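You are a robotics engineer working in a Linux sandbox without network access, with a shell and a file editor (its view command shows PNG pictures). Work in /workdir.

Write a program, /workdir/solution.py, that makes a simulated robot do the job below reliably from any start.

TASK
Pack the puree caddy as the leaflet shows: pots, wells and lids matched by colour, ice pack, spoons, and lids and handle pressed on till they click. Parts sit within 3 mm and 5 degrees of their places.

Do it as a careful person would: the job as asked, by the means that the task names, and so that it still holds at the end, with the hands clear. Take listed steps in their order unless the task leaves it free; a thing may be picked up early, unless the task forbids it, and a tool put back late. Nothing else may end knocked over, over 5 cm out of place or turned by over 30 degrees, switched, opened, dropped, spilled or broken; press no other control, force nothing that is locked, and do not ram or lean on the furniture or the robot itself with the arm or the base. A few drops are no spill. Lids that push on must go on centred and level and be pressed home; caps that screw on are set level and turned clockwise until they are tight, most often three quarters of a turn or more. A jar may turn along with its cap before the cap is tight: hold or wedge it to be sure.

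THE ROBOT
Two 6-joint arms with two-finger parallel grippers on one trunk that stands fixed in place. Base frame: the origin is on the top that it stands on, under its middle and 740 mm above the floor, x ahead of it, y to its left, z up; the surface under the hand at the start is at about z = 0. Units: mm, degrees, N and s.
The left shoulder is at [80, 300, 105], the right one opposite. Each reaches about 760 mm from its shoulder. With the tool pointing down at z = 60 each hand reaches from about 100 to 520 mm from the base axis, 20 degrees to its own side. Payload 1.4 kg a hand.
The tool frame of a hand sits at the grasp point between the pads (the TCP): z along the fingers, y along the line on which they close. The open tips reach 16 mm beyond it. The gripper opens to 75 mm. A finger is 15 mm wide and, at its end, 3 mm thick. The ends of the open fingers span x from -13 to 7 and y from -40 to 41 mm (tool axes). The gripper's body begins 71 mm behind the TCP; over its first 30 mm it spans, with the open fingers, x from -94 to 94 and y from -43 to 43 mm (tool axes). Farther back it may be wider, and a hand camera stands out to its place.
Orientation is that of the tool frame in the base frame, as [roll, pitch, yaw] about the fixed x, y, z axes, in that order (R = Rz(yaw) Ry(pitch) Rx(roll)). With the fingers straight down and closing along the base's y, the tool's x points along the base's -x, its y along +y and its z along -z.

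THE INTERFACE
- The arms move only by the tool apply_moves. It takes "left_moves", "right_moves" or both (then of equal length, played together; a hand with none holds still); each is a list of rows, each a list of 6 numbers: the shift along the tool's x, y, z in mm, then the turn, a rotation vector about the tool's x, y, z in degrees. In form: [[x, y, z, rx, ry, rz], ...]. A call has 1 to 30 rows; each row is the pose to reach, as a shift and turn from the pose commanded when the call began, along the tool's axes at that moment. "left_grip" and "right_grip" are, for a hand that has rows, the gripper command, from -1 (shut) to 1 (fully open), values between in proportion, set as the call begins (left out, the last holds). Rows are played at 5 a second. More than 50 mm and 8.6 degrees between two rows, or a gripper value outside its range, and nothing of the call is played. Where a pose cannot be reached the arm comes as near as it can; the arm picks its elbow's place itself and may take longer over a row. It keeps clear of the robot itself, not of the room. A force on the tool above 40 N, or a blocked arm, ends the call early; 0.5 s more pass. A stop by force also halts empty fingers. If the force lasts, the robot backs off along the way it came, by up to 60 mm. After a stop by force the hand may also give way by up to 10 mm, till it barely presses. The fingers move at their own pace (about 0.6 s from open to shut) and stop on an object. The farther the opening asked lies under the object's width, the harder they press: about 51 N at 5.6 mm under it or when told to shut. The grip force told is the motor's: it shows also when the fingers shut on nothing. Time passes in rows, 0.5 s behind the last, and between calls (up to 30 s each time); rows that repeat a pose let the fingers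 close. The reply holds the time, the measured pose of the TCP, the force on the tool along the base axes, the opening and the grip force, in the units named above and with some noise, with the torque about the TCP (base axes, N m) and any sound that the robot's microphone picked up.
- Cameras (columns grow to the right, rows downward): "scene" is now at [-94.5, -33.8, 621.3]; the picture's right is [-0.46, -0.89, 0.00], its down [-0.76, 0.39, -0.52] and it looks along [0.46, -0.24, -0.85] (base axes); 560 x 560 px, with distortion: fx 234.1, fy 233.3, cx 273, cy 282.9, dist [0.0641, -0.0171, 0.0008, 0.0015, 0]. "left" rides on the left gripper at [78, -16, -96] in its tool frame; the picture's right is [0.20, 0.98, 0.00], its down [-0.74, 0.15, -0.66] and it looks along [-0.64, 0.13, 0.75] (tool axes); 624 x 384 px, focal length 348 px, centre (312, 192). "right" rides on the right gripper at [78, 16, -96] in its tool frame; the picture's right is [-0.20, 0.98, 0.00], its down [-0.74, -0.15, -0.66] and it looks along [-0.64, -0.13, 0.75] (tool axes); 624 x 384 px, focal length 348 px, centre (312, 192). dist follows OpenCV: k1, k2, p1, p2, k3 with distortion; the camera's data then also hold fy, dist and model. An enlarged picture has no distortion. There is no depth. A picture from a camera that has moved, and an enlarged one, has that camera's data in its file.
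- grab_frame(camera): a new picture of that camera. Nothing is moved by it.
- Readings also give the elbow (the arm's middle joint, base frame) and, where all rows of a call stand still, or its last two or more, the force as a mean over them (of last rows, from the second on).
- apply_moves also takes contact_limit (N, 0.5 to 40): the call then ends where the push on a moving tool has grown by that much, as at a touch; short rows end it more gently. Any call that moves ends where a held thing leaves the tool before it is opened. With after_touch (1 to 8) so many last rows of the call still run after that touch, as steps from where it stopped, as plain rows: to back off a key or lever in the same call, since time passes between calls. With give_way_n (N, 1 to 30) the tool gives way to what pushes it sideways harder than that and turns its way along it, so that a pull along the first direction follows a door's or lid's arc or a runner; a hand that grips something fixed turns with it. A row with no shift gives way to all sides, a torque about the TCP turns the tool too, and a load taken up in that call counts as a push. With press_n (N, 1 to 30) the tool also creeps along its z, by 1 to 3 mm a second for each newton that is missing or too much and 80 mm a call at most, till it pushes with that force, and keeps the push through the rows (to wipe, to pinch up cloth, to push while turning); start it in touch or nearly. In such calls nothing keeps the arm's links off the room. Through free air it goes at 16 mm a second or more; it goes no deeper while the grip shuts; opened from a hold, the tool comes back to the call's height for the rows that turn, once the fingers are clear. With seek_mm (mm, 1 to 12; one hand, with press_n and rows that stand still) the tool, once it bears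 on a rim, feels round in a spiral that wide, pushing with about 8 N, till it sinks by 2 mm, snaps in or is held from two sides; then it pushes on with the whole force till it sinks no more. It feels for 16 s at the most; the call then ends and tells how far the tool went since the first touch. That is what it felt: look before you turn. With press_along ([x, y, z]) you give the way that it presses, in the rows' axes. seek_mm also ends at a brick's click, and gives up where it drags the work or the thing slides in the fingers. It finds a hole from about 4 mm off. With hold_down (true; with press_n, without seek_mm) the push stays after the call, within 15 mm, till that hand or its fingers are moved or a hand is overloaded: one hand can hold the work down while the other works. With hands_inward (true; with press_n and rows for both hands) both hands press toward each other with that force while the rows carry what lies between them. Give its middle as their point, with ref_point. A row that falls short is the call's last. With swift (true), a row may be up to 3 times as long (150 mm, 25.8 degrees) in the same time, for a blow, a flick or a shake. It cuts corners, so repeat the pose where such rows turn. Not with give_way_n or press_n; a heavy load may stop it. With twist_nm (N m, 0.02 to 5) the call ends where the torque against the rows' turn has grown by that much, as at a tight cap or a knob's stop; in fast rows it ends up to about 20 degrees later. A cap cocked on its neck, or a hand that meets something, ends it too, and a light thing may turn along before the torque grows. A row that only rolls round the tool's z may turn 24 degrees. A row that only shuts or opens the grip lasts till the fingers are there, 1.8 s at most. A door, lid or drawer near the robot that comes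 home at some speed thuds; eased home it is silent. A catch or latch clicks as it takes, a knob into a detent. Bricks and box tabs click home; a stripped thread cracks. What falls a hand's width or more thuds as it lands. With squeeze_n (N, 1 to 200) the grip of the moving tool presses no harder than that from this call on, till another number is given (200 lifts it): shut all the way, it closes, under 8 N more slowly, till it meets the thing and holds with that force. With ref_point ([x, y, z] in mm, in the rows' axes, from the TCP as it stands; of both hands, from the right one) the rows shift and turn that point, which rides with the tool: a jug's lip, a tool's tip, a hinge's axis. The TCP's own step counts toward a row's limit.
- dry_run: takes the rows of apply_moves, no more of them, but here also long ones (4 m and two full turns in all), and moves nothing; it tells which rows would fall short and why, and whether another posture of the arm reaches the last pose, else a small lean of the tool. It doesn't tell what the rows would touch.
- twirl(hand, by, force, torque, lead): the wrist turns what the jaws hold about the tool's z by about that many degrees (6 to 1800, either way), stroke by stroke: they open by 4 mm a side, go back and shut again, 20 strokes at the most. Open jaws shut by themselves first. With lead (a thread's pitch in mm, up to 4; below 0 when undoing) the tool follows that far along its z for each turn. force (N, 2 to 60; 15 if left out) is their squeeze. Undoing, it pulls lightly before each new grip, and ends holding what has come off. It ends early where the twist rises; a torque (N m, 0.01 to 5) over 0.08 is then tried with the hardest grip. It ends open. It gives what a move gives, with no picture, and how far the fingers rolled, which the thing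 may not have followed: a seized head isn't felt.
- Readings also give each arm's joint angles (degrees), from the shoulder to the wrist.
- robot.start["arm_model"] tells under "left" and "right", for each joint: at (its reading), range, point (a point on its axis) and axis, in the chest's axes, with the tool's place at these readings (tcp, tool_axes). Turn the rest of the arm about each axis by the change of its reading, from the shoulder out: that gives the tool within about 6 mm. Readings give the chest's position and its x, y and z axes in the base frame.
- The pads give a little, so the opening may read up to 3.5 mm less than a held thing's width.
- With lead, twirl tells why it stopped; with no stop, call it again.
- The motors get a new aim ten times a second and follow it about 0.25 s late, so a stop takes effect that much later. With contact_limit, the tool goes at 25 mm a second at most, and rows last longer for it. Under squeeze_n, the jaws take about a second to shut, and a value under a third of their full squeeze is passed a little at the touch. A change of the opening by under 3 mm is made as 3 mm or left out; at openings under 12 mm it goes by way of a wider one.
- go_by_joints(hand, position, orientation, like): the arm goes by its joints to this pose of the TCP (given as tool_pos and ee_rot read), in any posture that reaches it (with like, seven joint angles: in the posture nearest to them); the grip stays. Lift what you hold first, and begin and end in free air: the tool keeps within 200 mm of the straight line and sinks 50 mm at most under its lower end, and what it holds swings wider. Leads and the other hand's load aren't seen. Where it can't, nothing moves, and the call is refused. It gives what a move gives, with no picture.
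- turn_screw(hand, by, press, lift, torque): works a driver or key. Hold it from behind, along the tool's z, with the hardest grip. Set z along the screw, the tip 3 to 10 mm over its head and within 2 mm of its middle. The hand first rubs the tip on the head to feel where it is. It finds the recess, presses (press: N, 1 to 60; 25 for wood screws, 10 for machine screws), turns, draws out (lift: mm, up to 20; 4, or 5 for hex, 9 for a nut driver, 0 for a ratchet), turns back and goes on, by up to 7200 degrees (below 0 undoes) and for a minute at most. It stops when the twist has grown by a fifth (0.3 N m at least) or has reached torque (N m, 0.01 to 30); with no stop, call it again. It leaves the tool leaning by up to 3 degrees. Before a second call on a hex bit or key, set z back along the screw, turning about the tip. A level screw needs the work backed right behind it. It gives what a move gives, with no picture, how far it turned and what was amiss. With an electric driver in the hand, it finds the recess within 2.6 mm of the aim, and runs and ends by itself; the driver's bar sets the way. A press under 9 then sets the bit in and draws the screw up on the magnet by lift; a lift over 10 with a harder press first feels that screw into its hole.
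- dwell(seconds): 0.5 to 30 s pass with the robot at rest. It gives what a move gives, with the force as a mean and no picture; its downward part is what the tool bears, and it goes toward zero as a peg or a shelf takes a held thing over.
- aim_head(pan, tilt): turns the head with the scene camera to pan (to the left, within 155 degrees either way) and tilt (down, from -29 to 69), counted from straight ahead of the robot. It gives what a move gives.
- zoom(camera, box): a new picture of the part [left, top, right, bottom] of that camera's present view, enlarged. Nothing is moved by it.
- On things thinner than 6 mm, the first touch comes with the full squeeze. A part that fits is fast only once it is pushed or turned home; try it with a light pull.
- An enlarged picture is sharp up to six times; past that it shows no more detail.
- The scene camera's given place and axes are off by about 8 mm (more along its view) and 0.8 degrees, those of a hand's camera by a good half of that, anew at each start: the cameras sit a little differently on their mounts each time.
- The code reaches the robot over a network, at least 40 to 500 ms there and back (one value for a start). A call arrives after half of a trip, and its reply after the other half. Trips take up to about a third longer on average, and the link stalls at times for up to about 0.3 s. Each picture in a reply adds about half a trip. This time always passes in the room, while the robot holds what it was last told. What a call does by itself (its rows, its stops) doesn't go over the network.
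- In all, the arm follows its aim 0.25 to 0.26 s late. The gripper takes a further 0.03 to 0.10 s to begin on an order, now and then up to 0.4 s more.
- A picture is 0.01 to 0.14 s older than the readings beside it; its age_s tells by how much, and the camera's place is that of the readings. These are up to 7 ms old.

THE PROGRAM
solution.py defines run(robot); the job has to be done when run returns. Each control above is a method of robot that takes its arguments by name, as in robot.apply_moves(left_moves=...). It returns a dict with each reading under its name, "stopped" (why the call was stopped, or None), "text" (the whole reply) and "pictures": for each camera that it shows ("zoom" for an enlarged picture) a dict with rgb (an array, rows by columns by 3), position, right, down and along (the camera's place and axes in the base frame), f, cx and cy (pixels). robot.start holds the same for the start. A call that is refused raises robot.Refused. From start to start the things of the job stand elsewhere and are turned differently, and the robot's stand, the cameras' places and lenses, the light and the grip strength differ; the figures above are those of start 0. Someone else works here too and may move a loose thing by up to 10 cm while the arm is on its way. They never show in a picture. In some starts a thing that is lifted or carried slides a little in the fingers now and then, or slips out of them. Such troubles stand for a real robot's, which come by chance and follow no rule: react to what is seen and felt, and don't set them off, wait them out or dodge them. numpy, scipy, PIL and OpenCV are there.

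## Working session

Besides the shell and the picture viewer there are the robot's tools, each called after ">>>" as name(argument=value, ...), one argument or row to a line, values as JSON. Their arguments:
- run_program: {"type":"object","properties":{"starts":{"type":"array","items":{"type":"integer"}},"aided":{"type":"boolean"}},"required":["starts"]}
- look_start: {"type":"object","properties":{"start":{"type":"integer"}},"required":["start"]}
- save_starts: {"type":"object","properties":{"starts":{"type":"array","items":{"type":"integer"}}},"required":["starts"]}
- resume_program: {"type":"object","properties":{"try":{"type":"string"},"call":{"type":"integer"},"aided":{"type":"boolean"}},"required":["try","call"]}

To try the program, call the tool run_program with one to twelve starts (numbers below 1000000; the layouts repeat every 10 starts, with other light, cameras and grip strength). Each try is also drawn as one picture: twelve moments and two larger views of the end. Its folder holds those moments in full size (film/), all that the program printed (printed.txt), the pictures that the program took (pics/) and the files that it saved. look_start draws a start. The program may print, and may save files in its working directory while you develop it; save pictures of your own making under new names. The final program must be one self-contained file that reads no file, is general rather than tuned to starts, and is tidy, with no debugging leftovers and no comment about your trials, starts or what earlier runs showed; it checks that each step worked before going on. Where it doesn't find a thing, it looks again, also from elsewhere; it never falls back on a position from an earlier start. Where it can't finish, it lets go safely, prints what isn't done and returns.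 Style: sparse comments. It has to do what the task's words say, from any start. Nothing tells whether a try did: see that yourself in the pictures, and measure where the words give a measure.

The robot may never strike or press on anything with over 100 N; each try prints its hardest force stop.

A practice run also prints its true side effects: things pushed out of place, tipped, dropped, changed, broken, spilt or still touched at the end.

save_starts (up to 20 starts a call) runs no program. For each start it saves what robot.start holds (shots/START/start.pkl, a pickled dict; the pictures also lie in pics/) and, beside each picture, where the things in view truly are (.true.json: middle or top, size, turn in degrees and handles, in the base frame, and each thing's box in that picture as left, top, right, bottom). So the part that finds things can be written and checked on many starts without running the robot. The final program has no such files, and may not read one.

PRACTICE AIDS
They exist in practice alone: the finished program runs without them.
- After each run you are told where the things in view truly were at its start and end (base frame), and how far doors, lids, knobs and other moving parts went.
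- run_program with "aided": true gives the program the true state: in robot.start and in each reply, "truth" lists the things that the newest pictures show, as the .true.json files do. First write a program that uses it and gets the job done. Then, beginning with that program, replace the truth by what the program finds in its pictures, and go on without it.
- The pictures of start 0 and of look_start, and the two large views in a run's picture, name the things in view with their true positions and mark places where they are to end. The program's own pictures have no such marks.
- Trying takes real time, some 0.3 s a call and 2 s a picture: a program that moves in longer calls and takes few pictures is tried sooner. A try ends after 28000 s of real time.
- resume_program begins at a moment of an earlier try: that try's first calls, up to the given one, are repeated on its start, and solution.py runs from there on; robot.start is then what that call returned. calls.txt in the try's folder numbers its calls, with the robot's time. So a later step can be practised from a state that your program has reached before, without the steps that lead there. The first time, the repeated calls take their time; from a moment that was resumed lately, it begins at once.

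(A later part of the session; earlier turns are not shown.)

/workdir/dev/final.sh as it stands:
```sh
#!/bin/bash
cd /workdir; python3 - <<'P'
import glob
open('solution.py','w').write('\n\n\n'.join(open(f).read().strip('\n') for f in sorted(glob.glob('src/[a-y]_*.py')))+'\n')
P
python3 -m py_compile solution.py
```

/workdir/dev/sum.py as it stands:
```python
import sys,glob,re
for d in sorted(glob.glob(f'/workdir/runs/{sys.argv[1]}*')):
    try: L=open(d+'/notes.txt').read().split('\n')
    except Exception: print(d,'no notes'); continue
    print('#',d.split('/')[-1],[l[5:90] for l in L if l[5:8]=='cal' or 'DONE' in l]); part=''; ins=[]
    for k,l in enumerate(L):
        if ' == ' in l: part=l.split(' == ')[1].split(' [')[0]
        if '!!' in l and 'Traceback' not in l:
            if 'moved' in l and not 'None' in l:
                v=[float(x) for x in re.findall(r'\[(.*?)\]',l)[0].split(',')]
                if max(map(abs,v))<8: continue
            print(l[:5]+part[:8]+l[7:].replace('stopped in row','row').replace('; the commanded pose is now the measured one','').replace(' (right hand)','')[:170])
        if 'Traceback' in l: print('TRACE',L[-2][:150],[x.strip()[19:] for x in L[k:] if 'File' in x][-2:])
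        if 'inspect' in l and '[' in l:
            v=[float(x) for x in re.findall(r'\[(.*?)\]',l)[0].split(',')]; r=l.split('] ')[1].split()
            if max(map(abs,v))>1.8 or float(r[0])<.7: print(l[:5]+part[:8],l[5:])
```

>>> run_program(
  starts=[9],
)

```text
start 9: the program ran to its end; ended at 1345 s after 803 calls; force stops 0; side effects: none; picture: runs/054_start9/film.png
truly, at the start (base frame, mm): puree caddy middle [281.0, -231.0, 15.0], turned -87.0 degrees; carrot puree pot middle [332.0, 70.0, 39.0], turned -115.0 degrees; pea puree pot middle [247.0, -26.0, 39.0], turned -95.0 degrees; plum puree pot middle [332.0, -26.0, 39.0], turned -75.0 degrees; banana puree pot middle [247.0, 70.0, 39.0], turned -55.0 degrees; ice pack middle [432.0, 22.0, 35.0], turned -90.0 degrees; feeding spoon middle [382.0, -442.0, 71.0], turned -87.0 degrees; feeding spoon middle [386.0, -522.0, 71.0], turned -87.0 degrees; orange pot lid middle [232.0, -538.0, 15.0], turned -87.0 degrees; green pot lid middle [312.0, -438.0, 15.0], turned -87.0 degrees; purple pot lid middle [227.0, -442.0, 15.0], turned -87.0 degrees; yellow pot lid middle [317.0, -533.0, 15.0], turned -87.0 degrees; caddy handle middle [426.0, -479.0, 70.0], turned -87.0 degrees; right caddy parts board middle [314.0, -485.0, 17.0], turned -87.0 degrees; small laundry bin middle [305.0, -735.0, 38.0], turned -90.0 degrees; orange t-shirt middle [317.0, -742.0, 33.0], its own corners (two of the hem, then the upper outer ends) [[262.0, -773.0, 6.0], [273.0, -707.0, 6.0], [298.0, -658.0, 8.0], [345.0, -766.0, 5.0]], the middle of its top edge [317.0, -680.0, 31.0], 21% lying open
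truly, at the end (base frame, mm): puree caddy middle [281.0, -232.0, 15.0], turned -87.0 degrees; carrot puree pot middle [330.0, -188.0, 31.0], turned -88.0 degrees; pea puree pot middle [332.0, -272.0, 31.0], turned -87.0 degrees; plum puree pot middle [229.0, -192.0, 31.0], turned -89.0 degrees; banana puree pot middle [232.0, -277.0, 31.0], turned -87.0 degrees; ice pack middle [432.0, 22.0, 35.0], turned -90.0 degrees; feeding spoon middle [382.0, -442.0, 71.0], turned -87.0 degrees; orange pot lid middle [232.0, -538.0, 15.0], turned -87.0 degrees; green pot lid middle [312.0, -438.0, 15.0], turned -87.0 degrees; purple pot lid middle [227.0, -442.0, 15.0], turned -87.0 degrees; yellow pot lid middle [317.0, -533.0, 15.0], turned -87.0 degrees; right caddy parts board middle [314.0, -485.0, 17.0], turned -87.0 degrees; left caddy parts board middle [332.0, 22.0, 7.0], turned -90.0 degrees; puree caddy leaflet middle [601.0, -250.0, 133.0], turned -95.0 degrees
Trying again: dropped for the test.
Trying again: dropped for the test.
Trying again: dropped for the test.
Trying again: dropped for the test.
Trying again: the banana pot slipped out of the fingers.
Trying again: the banana pot sits askew.
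```

```bash
cd /workdir && python3 dev/sum.py 054 | grep -v measure_held | cut -c1-200 | head -40; dev/final.sh && wc -l solution.py && grep -n -i -E "note\(|dump\(|truth|pickle|open\(|test|debug|start [0-9]" solution.py; python3 -m pyflakes solution.py 2>&1 | head; md5sum solution.py; cp solution.py dev/final_055.py
```

```text
# 054_start9 ['cal [272.4,-229.9,30.] -87.77 16 [-12.5,7.2]', 'DONE']
 107 carrot p DROP [319.2,-171.3,111.1,0.5,-24.1,85.1]
 109 carrot p Trying again: dropped for the test.
 155 carrot p spot [386.,-111.,60.,17.] [422.,-118.,30.,43.] [299.,-178.,60.,41.]
 175 carrot p fallen 4 [415.4,-116.4,26.4,177.6,83.1]
 194 carrot p fallen 4 [414.8,-116.4,27.3,176.6,121.8]
 194 carrot p righting [414.3,-118.4,36.2,0.,10.,76.8] [336.2,52.6,56.1] 115.00 [329.9,62.8,48.6,-1.2,-52.6,118.4]
 294 carrot p fallen 4 None
 304 carrot p spot [321.,56.,60.,46.] [299.,-178.,60.,41.]
 325 carrot p fallen 4 [335.3,60.,37.7,91.2,114.9]
 343 carrot p fallen 4 [335.3,59.8,39.,91.5,114.4]
 343 carrot p righting [334.3,62.,59.,-1.5,-10.,24.5] [347.4,78.5,37.3] 90.00 [323.9,70.,57.3,-0.,-10.,110.]
 394 carrot p lower False [-1.,-2.3,5.4,-0.3,-0.,-0.1] [1.1,2.4,13.8]
 413 carrot p fallen 4 [321.9,73.8,38.5,90.5,-158.7]
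 413 carrot p righting [300.6,65.5,41.6,0.,-25.,21.3] [267.9,-148.2,36.9] 16.00 [269.5,-138.9,81.8,0.,49.5,-100.]
 550 carrot p   inspect [0.6,-0.2,-2.,0.1,0.1,1.1] 0.59 88.00
 560 pea pot moved pea pot [24.8,16.2,-0.1,0.]
 590 pea pot DROP [281.9,-76.7,111.1,0.3,-24.3,132.6]
 592 pea pot Trying again: dropped for the test.
 629 pea pot moved pea pot [0.6,-0.,-0.8,-30.]
 632 pea pot moved pea pot [0.3,0.2,-0.4,-13.]
 716 plum pot DROP [247.4,-144.8,109.,0.,-48.9,-1.3]
 718 plum pot Trying again: dropped for the test.
 757 plum pot spot [235.,-165.,60.,87.] [494.,-54.,60.,87.] [464.,-402.,30.,88.]
 777 plum pot fallen 4 [238.8,-165.9,53.8,90.4,-165.]
 794 plum pot fallen 4 [238.5,-166.1,55.1,90.6,-165.1]
 794 plum pot body [215.6,-172.2,56.3,0.,-45.,14.9]
 794 plum pot body [224.2,-169.9,55.9,0.,-50.,14.9]
 794 plum pot body [224.3,-169.8,56.4,0.,-45.,14.9]
 794 plum pot righting [215.9,-172.1,57.3,0.,-35.,14.9] [272.8,-144.,32.] 8.00 [274.8,-147.5,78.2,-0.,47.6,120.]
 856 plum pot SHORT steer [] [274.9,-148.4,78.2,0.5,49.1,120.7]
 864 plum pot SHORT move [] [255.7,-110.7,102.,-7.9,40.1,113.8]
 971 banana p DROP [221.2,-268.3,107.9,-0.7,-48.9,-36.9]
 973 banana p Trying again: dropped for the test.
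 977 banana p SHORT move [' row 4 (row 4: joint 4 at its end (1 is at the shoulder); short by 9.0 mm and 0.0 degrees)'] [197.2,-248.1,130.3,-0.5,-49.2,-37.]
1024 banana p spot [208.,-262.,60.,41.] [270.,-345.,30.,49.] [273.,-405.,60.,45.]
1043 banana p fallen 4 [219.7,-272.9,44.2,56.7,166.5]
1061 banana p fallen 4 [219.2,-272.7,45.4,57.,167.1]
1061 banana p righting [200.7,-268.4,59.6,-0.,-10.,-12.9] [241.,72.1,11.9] 0.00 [242.2,71.,58.5,-0.,47.,-40.]
1091 banana p STOP row 4: the held thing left the tool [201.9,-231.9,129.5] [0.6,-0.8,0.2] 14.50
1767 solution.py
1297:        """Goes to a hand pose by the shortest route that keeps clear of everything; returns what stopped it."""
python3.13: No module named pyflakes
6005096c75beda9a72b4c6576be338be  solution.py
```

>>> run_program(
  starts=[700,701,702,703,704,705,706,707,708,709,711,712],
)

```text
start 700: the program ran to its end; ended at 896 s after 676 calls; force stops 0; side effects: none; picture: runs/055_start700/film.png
truly, at the start (base frame, mm): puree caddy middle [284.0, -241.0, 15.0], turned -91.0 degrees; carrot puree pot middle [318.0, 69.0, 39.0], turned -112.0 degrees; pea puree pot middle [238.0, -32.0, 39.0], turned -92.0 degrees; plum puree pot middle [323.0, -27.0, 39.0], turned -72.0 degrees; banana puree pot middle [233.0, 64.0, 39.0], turned -52.0 degrees; ice pack middle [420.0, 26.0, 35.0], turned -87.0 degrees; feeding spoon middle [395.0, -440.0, 71.0], turned -90.0 degrees; feeding spoon middle [395.0, -520.0, 71.0], turned -90.0 degrees; orange pot lid middle [240.0, -528.0, 15.0], turned -90.0 degrees; green pot lid middle [325.0, -432.0, 15.0], turned -90.0 degrees; purple pot lid middle [240.0, -432.0, 15.0], turned -90.0 degrees; yellow pot lid middle [325.0, -528.0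, 15.0], turned -90.0 degrees; caddy handle middle [437.0, -480.0, 70.0], turned -90.0 degrees; right caddy parts board middle [325.0, -480.0, 17.0], turned -90.0 degrees; small laundry bin middle [305.0, -735.0, 38.0], turned -90.0 degrees; orange t-shirt middle [317.0, -742.0, 33.0], its own corners (two of the hem, then the upper outer ends) [[262.0, -773.0, 6.0], [273.0, -707.0, 6.0], [298.0, -658.0, 8.0], [345.0, -766.0, 5.0]], the middle of its top edge [317.0, -680.0, 31.0], 21% lying open
truly, at the end (base frame, mm): puree caddy middle [284.0, -241.0, 15.0], turned -91.0 degrees; carrot puree pot middle [334.0, -200.0, 31.0], turned -95.0 degrees; pea puree pot middle [333.0, -284.0, 31.0], turned -92.0 degrees; plum puree pot middle [235.0, -199.0, 31.0], turned -90.0 degrees; banana puree pot middle [232.0, -282.0, 31.0], turned -92.0 degrees; ice pack middle [283.0, -241.0, 37.0], turned -91.0 degrees; feeding spoon middle [229.0, -340.0, 66.0], turned -91.0 degrees; feeding spoon middle [333.0, -343.0, 66.0], turned -92.0 degrees; orange pot lid middle [334.0, -200.0, 55.0], turned -50.0 degrees; green pot lid middle [333.0, -284.0, 55.0], turned -90.0 degrees; purple pot lid middle [235.0, -199.0, 55.0], turned -10.0 degrees; yellow pot lid middle [232.0, -282.0, 55.0], turned -110.0 degrees; caddy handle middle [284.0, -241.0, 67.0], turned -91.0 degrees; right caddy parts board middle [325.0, -480.0, 17.0], turned -90.0 degrees; small laundry bin middle [305.0, -735.0, 38.0], turned -90.0 degrees; orange t-shirt middle [317.0, -742.0, 33.0], its own corners (two of the hem, then the upper outer ends) [[262.0, -773.0, 6.0], [273.0, -707.0, 6.0], [298.0, -658.0, 8.0], [345.0, -766.0, 5.0]], the middle of its top edge [317.0, -680.0, 31.0], 21% lying open
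Trying again: the plum pot slipped out of the fingers.
Trying again: the plum pot slipped out of the fingers.
Trying again: there is no room to take the near spoon.
The caddy is packed.

start 701: the program ran to its end; ended at 822 s after 564 calls; force stops 0; side effects: none; picture: runs/055_start701/film.png
truly, at the start (base frame, mm): puree caddy middle [279.0, -237.0, 15.0], turned -95.0 degrees; carrot puree pot middle [330.0, 59.0, 39.0], turned -112.0 degrees; pea puree pot middle [250.0, -41.0, 39.0], turned -92.0 degrees; plum puree pot middle [335.0, -37.0, 39.0], turned -72.0 degrees; banana puree pot middle [245.0, 55.0, 39.0], turned -52.0 degrees; ice pack middle [432.0, 16.0, 35.0], turned -87.0 degrees; feeding spoon middle [395.0, -440.0, 71.0], turned -90.0 degrees; feeding spoon middle [395.0, -520.0, 71.0], turned -90.0 degrees; orange pot lid middle [240.0, -528.0, 15.0], turned -90.0 degrees; green pot lid middle [325.0, -432.0, 15.0], turned -90.0 degrees; purple pot lid middle [240.0, -432.0, 15.0], turned -90.0 degrees; yellow pot lid middle [325.0, -528.0, 15.0], turned -90.0 degrees; caddy handle middle [437.0, -480.0, 70.0], turned -90.0 degrees; right caddy parts board middle [325.0, -480.0, 17.0], turned -90.0 degrees; small laundry bin middle [305.0, -735.0, 38.0], turned -90.0 degrees; orange t-shirt middle [317.0, -742.0, 33.0], its own corners (two of the hem, then the upper outer ends) [[262.0, -773.0, 6.0], [273.0, -707.0, 6.0], [298.0, -658.0, 8.0], [345.0, -766.0, 5.0]], the middle of its top edge [317.0, -680.0, 31.0], 21% lying open
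truly, at the end (base frame, mm): puree caddy middle [279.0, -238.0, 15.0], turned -95.0 degrees; carrot puree pot middle [332.0, -200.0, 31.0], turned -94.0 degrees; pea puree pot middle [325.0, -284.0, 31.0], turned -95.0 degrees; plum puree pot middle [231.0, -193.0, 31.0], turned -95.0 degrees; banana puree pot middle [226.0, -275.0, 31.0], turned -95.0 degrees; ice pack middle [278.0, -238.0, 37.0], turned -95.0 degrees; feeding spoon middle [218.0, -334.0, 66.0], turned -95.0 degrees; feeding spoon middle [322.0, -342.0, 66.0], turned -95.0 degrees; orange pot lid middle [332.0, -200.0, 55.0], turned -50.0 degrees; green pot lid middle [325.0, -284.0, 55.0], turned -50.0 degrees; purple pot lid middle [231.0, -193.0, 55.0], turned -10.0 degrees; yellow pot lid middle [226.0, -275.0, 55.0], turned -109.0 degrees; caddy handle middle [279.0, -238.0, 67.0], turned -95.0 degrees; right caddy parts board middle [325.0, -480.0, 17.0], turned -90.0 degrees; small laundry bin middle [305.0, -735.0, 38.0], turned -90.0 degrees; orange t-shirt middle [317.0, -742.0, 33.0], its own corners (two of the hem, then the upper outer ends) [[262.0, -773.0, 6.0], [273.0, -707.0, 6.0], [298.0, -658.0, 8.0], [345.0, -766.0, 5.0]], the middle of its top edge [317.0, -680.0, 31.0], 21% lying open
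The caddy is packed.

start 702: the program ran to its end; ended at 697 s after 520 calls; force stops 0; side effects: none; picture: runs/055_start702/film.png
truly, at the start (base frame, mm): puree caddy middle [288.0, -231.0, 15.0], turned -93.0 degrees; carrot puree pot middle [324.0, 58.0, 39.0], turned -115.0 degrees; pea puree pot middle [239.0, -38.0, 39.0], turned -95.0 degrees; plum puree pot middle [324.0, -38.0, 39.0], turned -75.0 degrees; banana puree pot middle [239.0, 58.0, 39.0], turned -55.0 degrees; ice pack middle [424.0, 10.0, 35.0], turned -90.0 degrees; feeding spoon middle [399.0, -448.0, 71.0], turned -95.0 degrees; feeding spoon middle [392.0, -528.0, 71.0], turned -95.0 degrees; orange pot lid middle [237.0, -522.0, 15.0], turned -95.0 degrees; green pot lid middle [330.0, -434.0, 15.0], turned -95.0 degrees; purple pot lid middle [245.0, -427.0, 15.0], turned -95.0 degrees; yellow pot lid middle [321.0, -530.0, 15.0], turned -95.0 degrees; caddy handle middle [437.0, -492.0, 70.0], turned -95.0 degrees; right caddy parts board middle [326.0, -482.0, 17.0], turned -95.0 degrees; small laundry bin middle [305.0, -735.0, 38.0], turned -90.0 degrees; orange t-shirt middle [317.0, -742.0, 33.0], its own corners (two of the hem, then the upper outer ends) [[262.0, -773.0, 6.0], [273.0, -707.0, 6.0], [298.0, -658.0, 8.0], [345.0, -766.0, 5.0]], the middle of its top edge [317.0, -680.0, 31.0], 21% lying open
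truly, at the end (base frame, mm): puree caddy middle [288.0, -231.0, 15.0], turned -93.0 degrees; carrot puree pot middle [339.0, -192.0, 31.0], turned -93.0 degrees; pea puree pot middle [336.0, -275.0, 31.0], turned -92.0 degrees; plum puree pot middle [239.0, -188.0, 31.0], turned -94.0 degrees; banana puree pot middle [236.0, -271.0, 31.0], turned -94.0 degrees; ice pack middle [288.0, -232.0, 37.0], turned -93.0 degrees; feeding spoon middle [230.0, -329.0, 66.0], turned -93.0 degrees; feeding spoon middle [334.0, -333.0, 66.0], turned -94.0 degrees; orange pot lid middle [339.0, -192.0, 55.0], turned -55.0 degrees; green pot lid middle [336.0, -275.0, 55.0], turned -95.0 degrees; purple pot lid middle [239.0, -188.0, 55.0], turned -14.0 degrees; yellow pot lid middle [236.0, -271.0, 55.0], turned -115.0 degrees; caddy handle middle [288.0, -231.0, 67.0], turned -93.0 degrees; right caddy parts board middle [326.0, -482.0, 17.0], turned -95.0 degrees; small laundry bin middle [305.0, -735.0, 38.0], turned -90.0 degrees; orange t-shirt middle [317.0, -742.0, 33.0], its own corners (two of the hem, then the upper outer ends) [[262.0, -773.0, 6.0], [273.0, -707.0, 6.0], [298.0, -658.0, 8.0], [345.0, -766.0, 5.0]], the middle of its top edge [317.0, -680.0, 31.0], 21% lying open
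The caddy is packed.

start 703: the simulator could not run this start; take another

start 704: the program ran to its end; ended at 636 s after 591 calls; force stops 0; side effects: none; picture: runs/055_start704/film.png
truly, at the start (base frame, mm): puree caddy middle [262.0, -242.0, 15.0], turned -89.0 degrees; carrot puree pot middle [315.0, 65.0, 39.0], turned -109.0 degrees; pea puree pot middle [240.0, -39.0, 39.0], turned -89.0 degrees; plum puree pot middle [325.0, -31.0, 39.0], turned -69.0 degrees; banana puree pot middle [230.0, 56.0, 39.0], turned -49.0 degrees; ice pack middle [419.0, 27.0, 35.0], turned -84.0 degrees; feeding spoon middle [392.0, -442.0, 71.0], turned -89.0 degrees; feeding spoon middle [393.0, -522.0, 71.0], turned -89.0 degrees; orange pot lid middle [238.0, -532.0, 15.0], turned -89.0 degrees; green pot lid middle [322.0, -435.0, 15.0], turned -89.0 degrees; purple pot lid middle [237.0, -436.0, 15.0], turned -89.0 degrees; yellow pot lid middle [323.0, -531.0, 15.0], turned -89.0 degrees; caddy handle middle [435.0, -481.0, 70.0], turned -89.0 degrees; right caddy parts board middle [323.0, -483.0, 17.0], turned -89.0 degrees; small laundry bin middle [305.0, -735.0, 38.0], turned -90.0 degrees; orange t-shirt middle [317.0, -742.0, 33.0], its own corners (two of the hem, then the upper outer ends) [[262.0, -773.0, 6.0], [273.0, -707.0, 6.0], [298.0, -658.0, 8.0], [345.0, -766.0, 5.0]], the middle of its top edge [317.0, -680.0, 31.0], 21% lying open
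truly, at the end (base frame, mm): puree caddy middle [262.0, -243.0, 15.0], turned -89.0 degrees; carrot puree pot middle [311.0, -200.0, 31.0], turned -90.0 degrees; pea puree pot middle [312.0, -285.0, 31.0], turned -86.0 degrees; plum puree pot middle [211.0, -202.0, 31.0], turned -92.0 degrees; banana puree pot middle [212.0, -286.0, 31.0], turned -90.0 degrees; ice pack middle [262.0, -243.0, 37.0], turned -89.0 degrees; feeding spoon middle [210.0, -343.0, 66.0], turned -89.0 degrees; feeding spoon middle [315.0, -342.0, 66.0], turned -92.0 degrees; orange pot lid middle [311.0, -200.0, 55.0], turned -69.0 degrees; green pot lid middle [312.0, -285.0, 55.0], turned -69.0 degrees; purple pot lid middle [211.0, -202.0, 55.0], turned -6.0 degrees; yellow pot lid middle [212.0, -286.0, 55.0], turned -109.0 degrees; caddy handle middle [262.0, -243.0, 67.0], turned -89.0 degrees; right caddy parts board middle [323.0, -483.0, 17.0], turned -89.0 degrees; small laundry bin middle [305.0, -735.0, 38.0], turned -90.0 degrees; orange t-shirt middle [317.0, -742.0, 33.0], its own corners (two of the hem, then the upper outer ends) [[262.0, -773.0, 6.0], [273.0, -707.0, 6.0], [298.0, -658.0, 8.0], [345.0, -766.0, 5.0]], the middle of its top edge [317.0, -680.0, 31.0], 21% lying open
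Trying again: the ice pack is not between the fingers.
The caddy is packed.

start 705: the program ran to its end; ended at 566 s after 518 calls; force stops 0; side effects: none; picture: runs/055_start705/film.png
truly, at the start (base frame, mm): puree caddy middle [284.0, -240.0, 15.0], turned -93.0 degrees; carrot puree pot middle [329.0, 63.0, 39.0], turned -112.0 degrees; pea puree pot middle [249.0, -37.0, 39.0], turned -92.0 degrees; plum puree pot middle [333.0, -33.0, 39.0], turned -72.0 degrees; banana puree pot middle [244.0, 59.0, 39.0], turned -52.0 degrees; ice pack middle [431.0, 20.0, 35.0], turned -87.0 degrees; feeding spoon middle [397.0, -448.0, 71.0], turned -89.0 degrees; feeding spoon middle [398.0, -528.0, 71.0], turned -89.0 degrees; orange pot lid middle [244.0, -539.0, 15.0], turned -89.0 degrees; green pot lid middle [327.0, -442.0, 15.0], turned -89.0 degrees; purple pot lid middle [242.0, -443.0, 15.0], turned -89.0 degrees; yellow pot lid middle [329.0, -537.0, 15.0], turned -89.0 degrees; caddy handle middle [440.0, -487.0, 70.0], turned -89.0 degrees; right caddy parts board middle [328.0, -490.0, 17.0], turned -89.0 degrees; small laundry bin middle [305.0, -735.0, 38.0], turned -90.0 degrees; orange t-shirt middle [317.0, -742.0, 33.0], its own corners (two of the hem, then the upper outer ends) [[262.0, -773.0, 6.0], [273.0, -707.0, 6.0], [298.0, -658.0, 8.0], [345.0, -766.0, 5.0]], the middle of its top edge [317.0, -680.0, 31.0], 21% lying open
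truly, at the end (base frame, mm): puree caddy middle [284.0, -240.0, 15.0], turned -93.0 degrees; carrot puree pot middle [335.0, -200.0, 31.0], turned -92.0 degrees; pea puree pot middle [331.0, -284.0, 31.0], turned -93.0 degrees; plum puree pot middle [235.0, -196.0, 31.0], turned -93.0 degrees; banana puree pot middle [231.0, -280.0, 31.0], turned -92.0 degrees; ice pack middle [284.0, -240.0, 37.0], turned -93.0 degrees; feeding spoon middle [227.0, -337.0, 66.0], turned -92.0 degrees; feeding spoon middle [331.0, -343.0, 66.0], turned -93.0 degrees; orange pot lid middle [335.0, -200.0, 55.0], turned -71.0 degrees; green pot lid middle [331.0, -284.0, 55.0], turned -69.0 degrees; purple pot lid middle [235.0, -196.0, 55.0], turned -9.0 degrees; yellow pot lid middle [231.0, -280.0, 55.0], turned -49.0 degrees; caddy handle middle [284.0, -240.0, 67.0], turned -93.0 degrees; right caddy parts board middle [328.0, -490.0, 17.0], turned -89.0 degrees; small laundry bin middle [305.0, -735.0, 38.0], turned -90.0 degrees; orange t-shirt middle [317.0, -742.0, 33.0], its own corners (two of the hem, then the upper outer ends) [[262.0, -773.0, 6.0], [273.0, -707.0, 6.0], [298.0, -658.0, 8.0], [345.0, -766.0, 5.0]], the middle of its top edge [317.0, -680.0, 31.0], 21% lying open
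The caddy is packed.

start 706: the program ran to its end; ended at 639 s after 570 calls; force stops 0; side effects: none; picture: runs/055_start706/film.png
truly, at the start (base frame, mm): puree caddy middle [293.0, -243.0, 15.0], turned -90.0 degrees; carrot puree pot middle [338.0, 72.0, 39.0], turned -119.0 degrees; pea puree pot middle [247.0, -18.0, 39.0], turned -99.0 degrees; plum puree pot middle [332.0, -24.0, 39.0], turned -79.0 degrees; banana puree pot middle [254.0, 78.0, 39.0], turned -59.0 degrees; ice pack middle [435.0, 17.0, 35.0], turned -94.0 degrees; feeding spoon middle [393.0, -440.0, 71.0], turned -89.0 degrees; feeding spoon middle [394.0, -520.0, 71.0], turned -89.0 degrees; orange pot lid middle [239.0, -529.0, 15.0], turned -89.0 degrees; green pot lid middle [323.0, -432.0, 15.0], turned -89.0 degrees; purple pot lid middle [238.0, -433.0, 15.0], turned -89.0 degrees; yellow pot lid middle [324.0, -528.0, 15.0], turned -89.0 degrees; caddy handle middle [435.0, -479.0, 70.0], turned -89.0 degrees; right caddy parts board middle [323.0, -480.0, 17.0], turned -89.0 degrees; small laundry bin middle [305.0, -735.0, 38.0], turned -90.0 degrees; orange t-shirt middle [317.0, -742.0, 33.0], its own corners (two of the hem, then the upper outer ends) [[262.0, -773.0, 6.0], [273.0, -707.0, 6.0], [298.0, -658.0, 8.0], [345.0, -766.0, 5.0]], the middle of its top edge [317.0, -680.0, 31.0], 21% lying open
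truly, at the end (base frame, mm): puree caddy middle [293.0, -243.0, 15.0], turned -90.0 degrees; carrot puree pot middle [343.0, -201.0, 31.0], turned -89.0 degrees; pea puree pot middle [343.0, -285.0, 31.0], turned -90.0 degrees; plum puree pot middle [243.0, -201.0, 31.0], turned -92.0 degrees; banana puree pot middle [243.0, -285.0, 31.0], turned -88.0 degrees; ice pack middle [293.0, -242.0, 37.0], turned -89.0 degrees; feeding spoon middle [241.0, -343.0, 66.0], turned -89.0 degrees; feeding spoon middle [345.0, -342.0, 66.0], turned -90.0 degrees; orange pot lid middle [343.0, -201.0, 55.0], turned -55.0 degrees; green pot lid middle [343.0, -285.0, 55.0], turned -50.0 degrees; purple pot lid middle [243.0, -201.0, 55.0], turned -29.0 degrees; yellow pot lid middle [243.0, -285.0, 55.0], turned -109.0 degrees; caddy handle middle [293.0, -243.0, 67.0], turned -89.0 degrees; right caddy parts board middle [324.0, -480.0, 17.0], turned -89.0 degrees; small laundry bin middle [305.0, -735.0, 38.0], turned -90.0 degrees; orange t-shirt middle [317.0, -742.0, 33.0], its own corners (two of the hem, then the upper outer ends) [[262.0, -773.0, 6.0], [273.0, -707.0, 6.0], [298.0, -658.0, 8.0], [345.0, -766.0, 5.0]], the middle of its top edge [317.0, -680.0, 31.0], 21% lying open
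The caddy is packed.

start 707: the simulator could not run this start; take another

start 708: the program ran to its end; ended at 735 s after 561 calls; force stops 0; side effects: none; picture: runs/055_start708/film.png
truly, at the start (base frame, mm): puree caddy middle [288.0, -237.0, 15.0], turned -95.0 degrees; carrot puree pot middle [331.0, 65.0, 39.0], turned -121.0 degrees; pea puree pot middle [237.0, -22.0, 39.0], turned -101.0 degrees; plum puree pot middle [321.0, -31.0, 39.0], turned -81.0 degrees; banana puree pot middle [246.0, 73.0, 39.0], turned -61.0 degrees; ice pack middle [426.0, 7.0, 35.0], turned -96.0 degrees; feeding spoon middle [395.0, -440.0, 71.0], turned -90.0 degrees; feeding spoon middle [395.0, -520.0, 71.0], turned -90.0 degrees; orange pot lid middle [240.0, -528.0, 15.0], turned -90.0 degrees; green pot lid middle [325.0, -432.0, 15.0], turned -90.0 degrees; purple pot lid middle [240.0, -432.0, 15.0], turned -90.0 degrees; yellow pot lid middle [325.0, -528.0, 15.0], turned -90.0 degrees; caddy handle middle [437.0, -480.0, 70.0], turned -90.0 degrees; right caddy parts board middle [325.0, -480.0, 17.0], turned -90.0 degrees; small laundry bin middle [305.0, -735.0, 38.0], turned -90.0 degrees; orange t-shirt middle [317.0, -742.0, 33.0], its own corners (two of the hem, then the upper outer ends) [[262.0, -773.0, 6.0], [273.0, -707.0, 6.0], [298.0, -658.0, 8.0], [345.0, -766.0, 5.0]], the middle of its top edge [317.0, -680.0, 31.0], 21% lying open
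truly, at the end (base frame, mm): puree caddy middle [288.0, -237.0, 15.0], turned -95.0 degrees; carrot puree pot middle [341.0, -200.0, 31.0], turned -94.0 degrees; pea puree pot middle [335.0, -283.0, 31.0], turned -96.0 degrees; plum puree pot middle [241.0, -192.0, 31.0], turned -95.0 degrees; banana puree pot middle [236.0, -275.0, 31.0], turned -94.0 degrees; ice pack middle [289.0, -237.0, 37.0], turned -95.0 degrees; feeding spoon middle [228.0, -333.0, 66.0], turned -95.0 degrees; feeding spoon middle [332.0, -342.0, 66.0], turned -94.0 degrees; orange pot lid middle [341.0, -200.0, 55.0], turned -70.0 degrees; green pot lid middle [335.0, -283.0, 55.0], turned -90.0 degrees; purple pot lid middle [241.0, -192.0, 55.0], turned -30.0 degrees; yellow pot lid middle [236.0, -275.0, 55.0], turned -110.0 degrees; caddy handle middle [288.0, -237.0, 67.0], turned -95.0 degrees; right caddy parts board middle [325.0, -480.0, 17.0], turned -90.0 degrees; small laundry bin middle [305.0, -735.0, 38.0], turned -90.0 degrees; orange t-shirt middle [317.0, -742.0, 33.0], its own corners (two of the hem, then the upper outer ends) [[262.0, -773.0, 6.0], [273.0, -707.0, 6.0], [298.0, -658.0, 8.0], [345.0, -766.0, 5.0]], the middle of its top edge [317.0, -680.0, 31.0], 21% lying open
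The caddy is packed.

start 709: the program ran to its end; ended at 601 s after 514 calls; force stops 0; side effects: none; picture: runs/055_start709/film.png
truly, at the start (base frame, mm): puree caddy middle [281.0, -231.0, 15.0], turned -87.0 degrees; carrot puree pot middle [332.0, 70.0, 39.0], turned -115.0 degrees; pea puree pot middle [247.0, -26.0, 39.0], turned -95.0 degrees; plum puree pot middle [332.0, -26.0, 39.0], turned -75.0 degrees; banana puree pot middle [247.0, 70.0, 39.0], turned -55.0 degrees; ice pack middle [432.0, 22.0, 35.0], turned -90.0 degrees; feeding spoon middle [382.0, -442.0, 71.0], turned -87.0 degrees; feeding spoon middle [386.0, -522.0, 71.0], turned -87.0 degrees; orange pot lid middle [232.0, -538.0, 15.0], turned -87.0 degrees; green pot lid middle [312.0, -438.0, 15.0], turned -87.0 degrees; purple pot lid middle [227.0, -442.0, 15.0], turned -87.0 degrees; yellow pot lid middle [317.0, -533.0, 15.0], turned -87.0 degrees; caddy handle middle [426.0, -479.0, 70.0], turned -87.0 degrees; right caddy parts board middle [314.0, -485.0, 17.0], turned -87.0 degrees; small laundry bin middle [305.0, -735.0, 38.0], turned -90.0 degrees; orange t-shirt middle [317.0, -742.0, 33.0], its own corners (two of the hem, then the upper outer ends) [[262.0, -773.0, 6.0], [273.0, -707.0, 6.0], [298.0, -658.0, 8.0], [345.0, -766.0, 5.0]], the middle of its top edge [317.0, -680.0, 31.0], 21% lying open
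truly, at the end (base frame, mm): puree caddy middle [331.0, -224.0, 15.0], turned -88.0 degrees; carrot puree pot middle [379.0, -181.0, 31.0], turned -88.0 degrees; pea puree pot middle [382.0, -265.0, 31.0], turned -89.0 degrees; plum puree pot middle [279.0, -184.0, 31.0], turned -89.0 degrees; banana puree pot middle [282.0, -267.0, 31.0], turned -89.0 degrees; ice pack middle [330.0, -225.0, 37.0], turned -88.0 degrees; feeding spoon middle [283.0, -325.0, 66.0], turned -89.0 degrees; feeding spoon middle [386.0, -323.0, 66.0], turned -88.0 degrees; orange pot lid middle [379.0, -181.0, 55.0], turned -67.0 degrees; green pot lid middle [382.0, -265.0, 55.0], turned -68.0 degrees; purple pot lid middle [279.0, -184.0, 55.0], turned -28.0 degrees; yellow pot lid middle [282.0, -267.0, 55.0], turned -88.0 degrees; caddy handle middle [331.0, -224.0, 67.0], turned -88.0 degrees; right caddy parts board middle [314.0, -486.0, 17.0], turned -87.0 degrees; small laundry bin middle [305.0, -735.0, 38.0], turned -90.0 degrees; orange t-shirt middle [317.0, -742.0, 33.0], its own corners (two of the hem, then the upper outer ends) [[262.0, -773.0, 6.0], [273.0, -707.0, 6.0], [298.0, -658.0, 8.0], [345.0, -766.0, 5.0]], the middle of its top edge [317.0, -680.0, 31.0], 21% lying open
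The caddy is packed.

start 711: the program ran to its end; ended at 767 s after 542 calls; force stops 0; side effects: none; picture: runs/055_start711/film.png
truly, at the start (base frame, mm): puree caddy middle [279.0, -237.0, 15.0], turned -95.0 degrees; carrot puree pot middle [330.0, 59.0, 39.0], turned -112.0 degrees; pea puree pot middle [250.0, -41.0, 39.0], turned -92.0 degrees; plum puree pot middle [335.0, -37.0, 39.0], turned -72.0 degrees; banana puree pot middle [245.0, 55.0, 39.0], turned -52.0 degrees; ice pack middle [432.0, 16.0, 35.0], turned -87.0 degrees; feeding spoon middle [395.0, -440.0, 71.0], turned -90.0 degrees; feeding spoon middle [395.0, -520.0, 71.0], turned -90.0 degrees; orange pot lid middle [240.0, -528.0, 15.0], turned -90.0 degrees; green pot lid middle [325.0, -432.0, 15.0], turned -90.0 degrees; purple pot lid middle [240.0, -432.0, 15.0], turned -90.0 degrees; yellow pot lid middle [325.0, -528.0, 15.0], turned -90.0 degrees; caddy handle middle [437.0, -480.0, 70.0], turned -90.0 degrees; right caddy parts board middle [325.0, -480.0, 17.0], turned -90.0 degrees; small laundry bin middle [305.0, -735.0, 38.0], turned -90.0 degrees; orange t-shirt middle [317.0, -742.0, 33.0], its own corners (two of the hem, then the upper outer ends) [[262.0, -773.0, 6.0], [273.0, -707.0, 6.0], [298.0, -658.0, 8.0], [345.0, -766.0, 5.0]], the middle of its top edge [317.0, -680.0, 31.0], 21% lying open
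truly, at the end (base frame, mm): puree caddy middle [279.0, -238.0, 15.0], turned -95.0 degrees; carrot puree pot middle [331.0, -199.0, 31.0], turned -94.0 degrees; pea puree pot middle [325.0, -283.0, 31.0], turned -95.0 degrees; plum puree pot middle [232.0, -193.0, 31.0], turned -95.0 degrees; banana puree pot middle [225.0, -275.0, 31.0], turned -95.0 degrees; ice pack middle [278.0, -238.0, 37.0], turned -95.0 degrees; feeding spoon middle [219.0, -333.0, 66.0], turned -94.0 degrees; feeding spoon middle [322.0, -342.0, 66.0], turned -96.0 degrees; orange pot lid middle [331.0, -199.0, 55.0], turned -30.0 degrees; green pot lid middle [325.0, -283.0, 55.0], turned -91.0 degrees; purple pot lid middle [232.0, -193.0, 55.0], turned -10.0 degrees; yellow pot lid middle [225.0, -275.0, 55.0], turned -51.0 degrees; caddy handle middle [279.0, -238.0, 67.0], turned -95.0 degrees; right caddy parts board middle [325.0, -480.0, 17.0], turned -90.0 degrees; small laundry bin middle [305.0, -735.0, 38.0], turned -90.0 degrees; orange t-shirt middle [317.0, -742.0, 33.0], its own corners (two of the hem, then the upper outer ends) [[262.0, -773.0, 6.0], [273.0, -707.0, 6.0], [298.0, -658.0, 8.0], [345.0, -766.0, 5.0]], the middle of its top edge [317.0, -680.0, 31.0], 21% lying open
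Trying again: there is no room to take the near spoon.
The caddy is packed.

start 712: the program ran to its end; ended at 619 s after 536 calls; force stops 0; side effects: none; picture: runs/055_start712/film.png
truly, at the start (base frame, mm): puree caddy middle [288.0, -231.0, 15.0], turned -93.0 degrees; carrot puree pot middle [324.0, 58.0, 39.0], turned -115.0 degrees; pea puree pot middle [239.0, -38.0, 39.0], turned -95.0 degrees; plum puree pot middle [324.0, -38.0, 39.0], turned -75.0 degrees; banana puree pot middle [239.0, 58.0, 39.0], turned -55.0 degrees; ice pack middle [424.0, 10.0, 35.0], turned -90.0 degrees; feeding spoon middle [399.0, -448.0, 71.0], turned -95.0 degrees; feeding spoon middle [392.0, -528.0, 71.0], turned -95.0 degrees; orange pot lid middle [237.0, -522.0, 15.0], turned -95.0 degrees; green pot lid middle [330.0, -434.0, 15.0], turned -95.0 degrees; purple pot lid middle [245.0, -427.0, 15.0], turned -95.0 degrees; yellow pot lid middle [321.0, -530.0, 15.0], turned -95.0 degrees; caddy handle middle [437.0, -492.0, 70.0], turned -95.0 degrees; right caddy parts board middle [326.0, -482.0, 17.0], turned -95.0 degrees; small laundry bin middle [305.0, -735.0, 38.0], turned -90.0 degrees; orange t-shirt middle [317.0, -742.0, 33.0], its own corners (two of the hem, then the upper outer ends) [[262.0, -773.0, 6.0], [273.0, -707.0, 6.0], [298.0, -658.0, 8.0], [345.0, -766.0, 5.0]], the middle of its top edge [317.0, -680.0, 31.0], 21% lying open
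truly, at the end (base frame, mm): puree caddy middle [288.0, -231.0, 15.0], turned -93.0 degrees; carrot puree pot middle [339.0, -191.0, 31.0], turned -92.0 degrees; pea puree pot middle [336.0, -276.0, 31.0], turned -94.0 degrees; plum puree pot middle [240.0, -187.0, 31.0], turned -94.0 degrees; banana puree pot middle [236.0, -271.0, 31.0], turned -96.0 degrees; ice pack middle [288.0, -232.0, 37.0], turned -93.0 degrees; feeding spoon middle [230.0, -328.0, 66.0], turned -93.0 degrees; feeding spoon middle [334.0, -334.0, 66.0], turned -93.0 degrees; orange pot lid middle [339.0, -191.0, 55.0], turned -75.0 degrees; green pot lid middle [336.0, -276.0, 55.0], turned -55.0 degrees; purple pot lid middle [240.0, -187.0, 55.0], turned -35.0 degrees; yellow pot lid middle [236.0, -271.0, 55.0], turned -115.0 degrees; caddy handle middle [288.0, -231.0, 67.0], turned -93.0 degrees; right caddy parts board middle [326.0, -482.0, 17.0], turned -95.0 degrees; small laundry bin middle [305.0, -735.0, 38.0], turned -90.0 degrees; orange t-shirt middle [317.0, -742.0, 33.0], its own corners (two of the hem, then the upper outer ends) [[262.0, -773.0, 6.0], [273.0, -707.0, 6.0], [298.0, -658.0, 8.0], [345.0, -766.0, 5.0]], the middle of its top edge [317.0, -680.0, 31.0], 21% lying open
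The caddy is packed.
```

```bash
cd /workdir && ls runs/055_start709 runs/055_start709/film; grep -r "no room to take" runs/*/printed.txt | cut -c1-140; grep -c . runs/055_start709/calls.txt; head -70 runs/055_start709/calls.txt | cut -c1-150
```

```text
runs/055_start709:
calls.txt
film
film.png
pics
printed.txt
solution.py

runs/055_start709/film:
00_0s.png
01_30s.png
02_66s.png
03_91s.png
04_114s.png
05_145s.png
06_203s.png
07_255s.png
08_315s.png
09_389s.png
10_539s.png
11_601s.png
runs/013_start1/printed.txt:there is no room to take the near spoon
runs/013_start1/printed.txt:there is no room to take the near spoon
runs/013_start1/printed.txt:there is no room to take the near spoon
runs/013_start1/printed.txt:there is no room to take the near spoon
runs/032_start6/printed.txt:Trying again: there is no room to take the pea pot.
runs/032_start6/printed.txt:Trying again: there is no room to take the pea pot.
runs/032_start6/printed.txt:Trying again: there is no room to take the pea pot.
runs/032_start6/printed.txt:Trying again: there is no room to take the pea pot.
runs/032_start6/printed.txt:Trying again: there is no room to take the pea pot.
runs/032_start6/printed.txt:Trying again: there is no room to take the pea pot.
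runs/038_start403/printed.txt:Trying again: there is no room to take the near spoon.
runs/044_start603/printed.txt:Trying again: there is no room to take the near spoon.
runs/044_start607/printed.txt:Trying again: there is no room to take the far spoon.
runs/045_start2/printed.txt:Trying again: there is no room to take the plum pot.
runs/045_start2/printed.txt:Trying again: there is no room to take the plum pot.
runs/055_start700/printed.txt:Trying again: there is no room to take the near spoon.
runs/055_start711/printed.txt:Trying again: there is no room to take the near spoon.
514
1 0.1 s zoom
2 0.6 s zoom
3 0.9 s zoom
4 1.1 s zoom
5 1.3 s zoom
6 13.5 s apply_moves
7 13.7 s grab_frame
8 13.9 s zoom
9 15.8 s apply_moves
10 16.0 s grab_frame
11 18.8 s apply_moves
12 19.0 s grab_frame
13 19.3 s zoom
14 19.6 s zoom
15 22.4 s apply_moves
16 22.5 s grab_frame
17 22.8 s zoom
18 24.7 s apply_moves
19 24.9 s grab_frame
20 27.9 s apply_moves
21 28.1 s grab_frame
22 28.4 s zoom
23 30.3 s apply_moves
24 30.4 s grab_frame
25 32.1 s apply_moves
26 32.2 s grab_frame
27 34.9 s apply_moves
28 35.0 s grab_frame
29 35.3 s zoom
30 38.2 s apply_moves
31 38.3 s grab_frame
32 40.6 s apply_moves
33 40.7 s grab_frame
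34 42.6 s apply_moves
35 42.7 s grab_frame
36 45.2 s apply_moves
37 45.3 s grab_frame
38 45.6 s zoom
39 48.8 s apply_moves
40 48.9 s grab_frame
41 51.8 s apply_moves
42 51.9 s grab_frame
43 54.1 s apply_moves
44 54.3 s grab_frame
45 56.4 s apply_moves
46 56.5 s grab_frame
47 58.4 s apply_moves
48 58.5 s grab_frame
49 60.4 s apply_moves
50 60.5 s grab_frame
51 60.8 s zoom
52 61.6 s zoom
53 61.8 s zoom
54 62.0 s zoom
55 62.2 s grab_frame
56 65.9 s apply_moves
57 66.0 s zoom
58 66.2 s zoom
59 66.5 s zoom
60 66.7 s grab_frame
61 68.8 s apply_moves
62 74.1 s apply_moves
63 74.2 s grab_frame
64 74.4 s zoom
65 76.1 s apply_moves
66 77.2 s apply_moves
67 78.3 s apply_moves
68 80.1 s apply_moves
69 81.2 s apply_moves
70 82.2 s apply_moves
```

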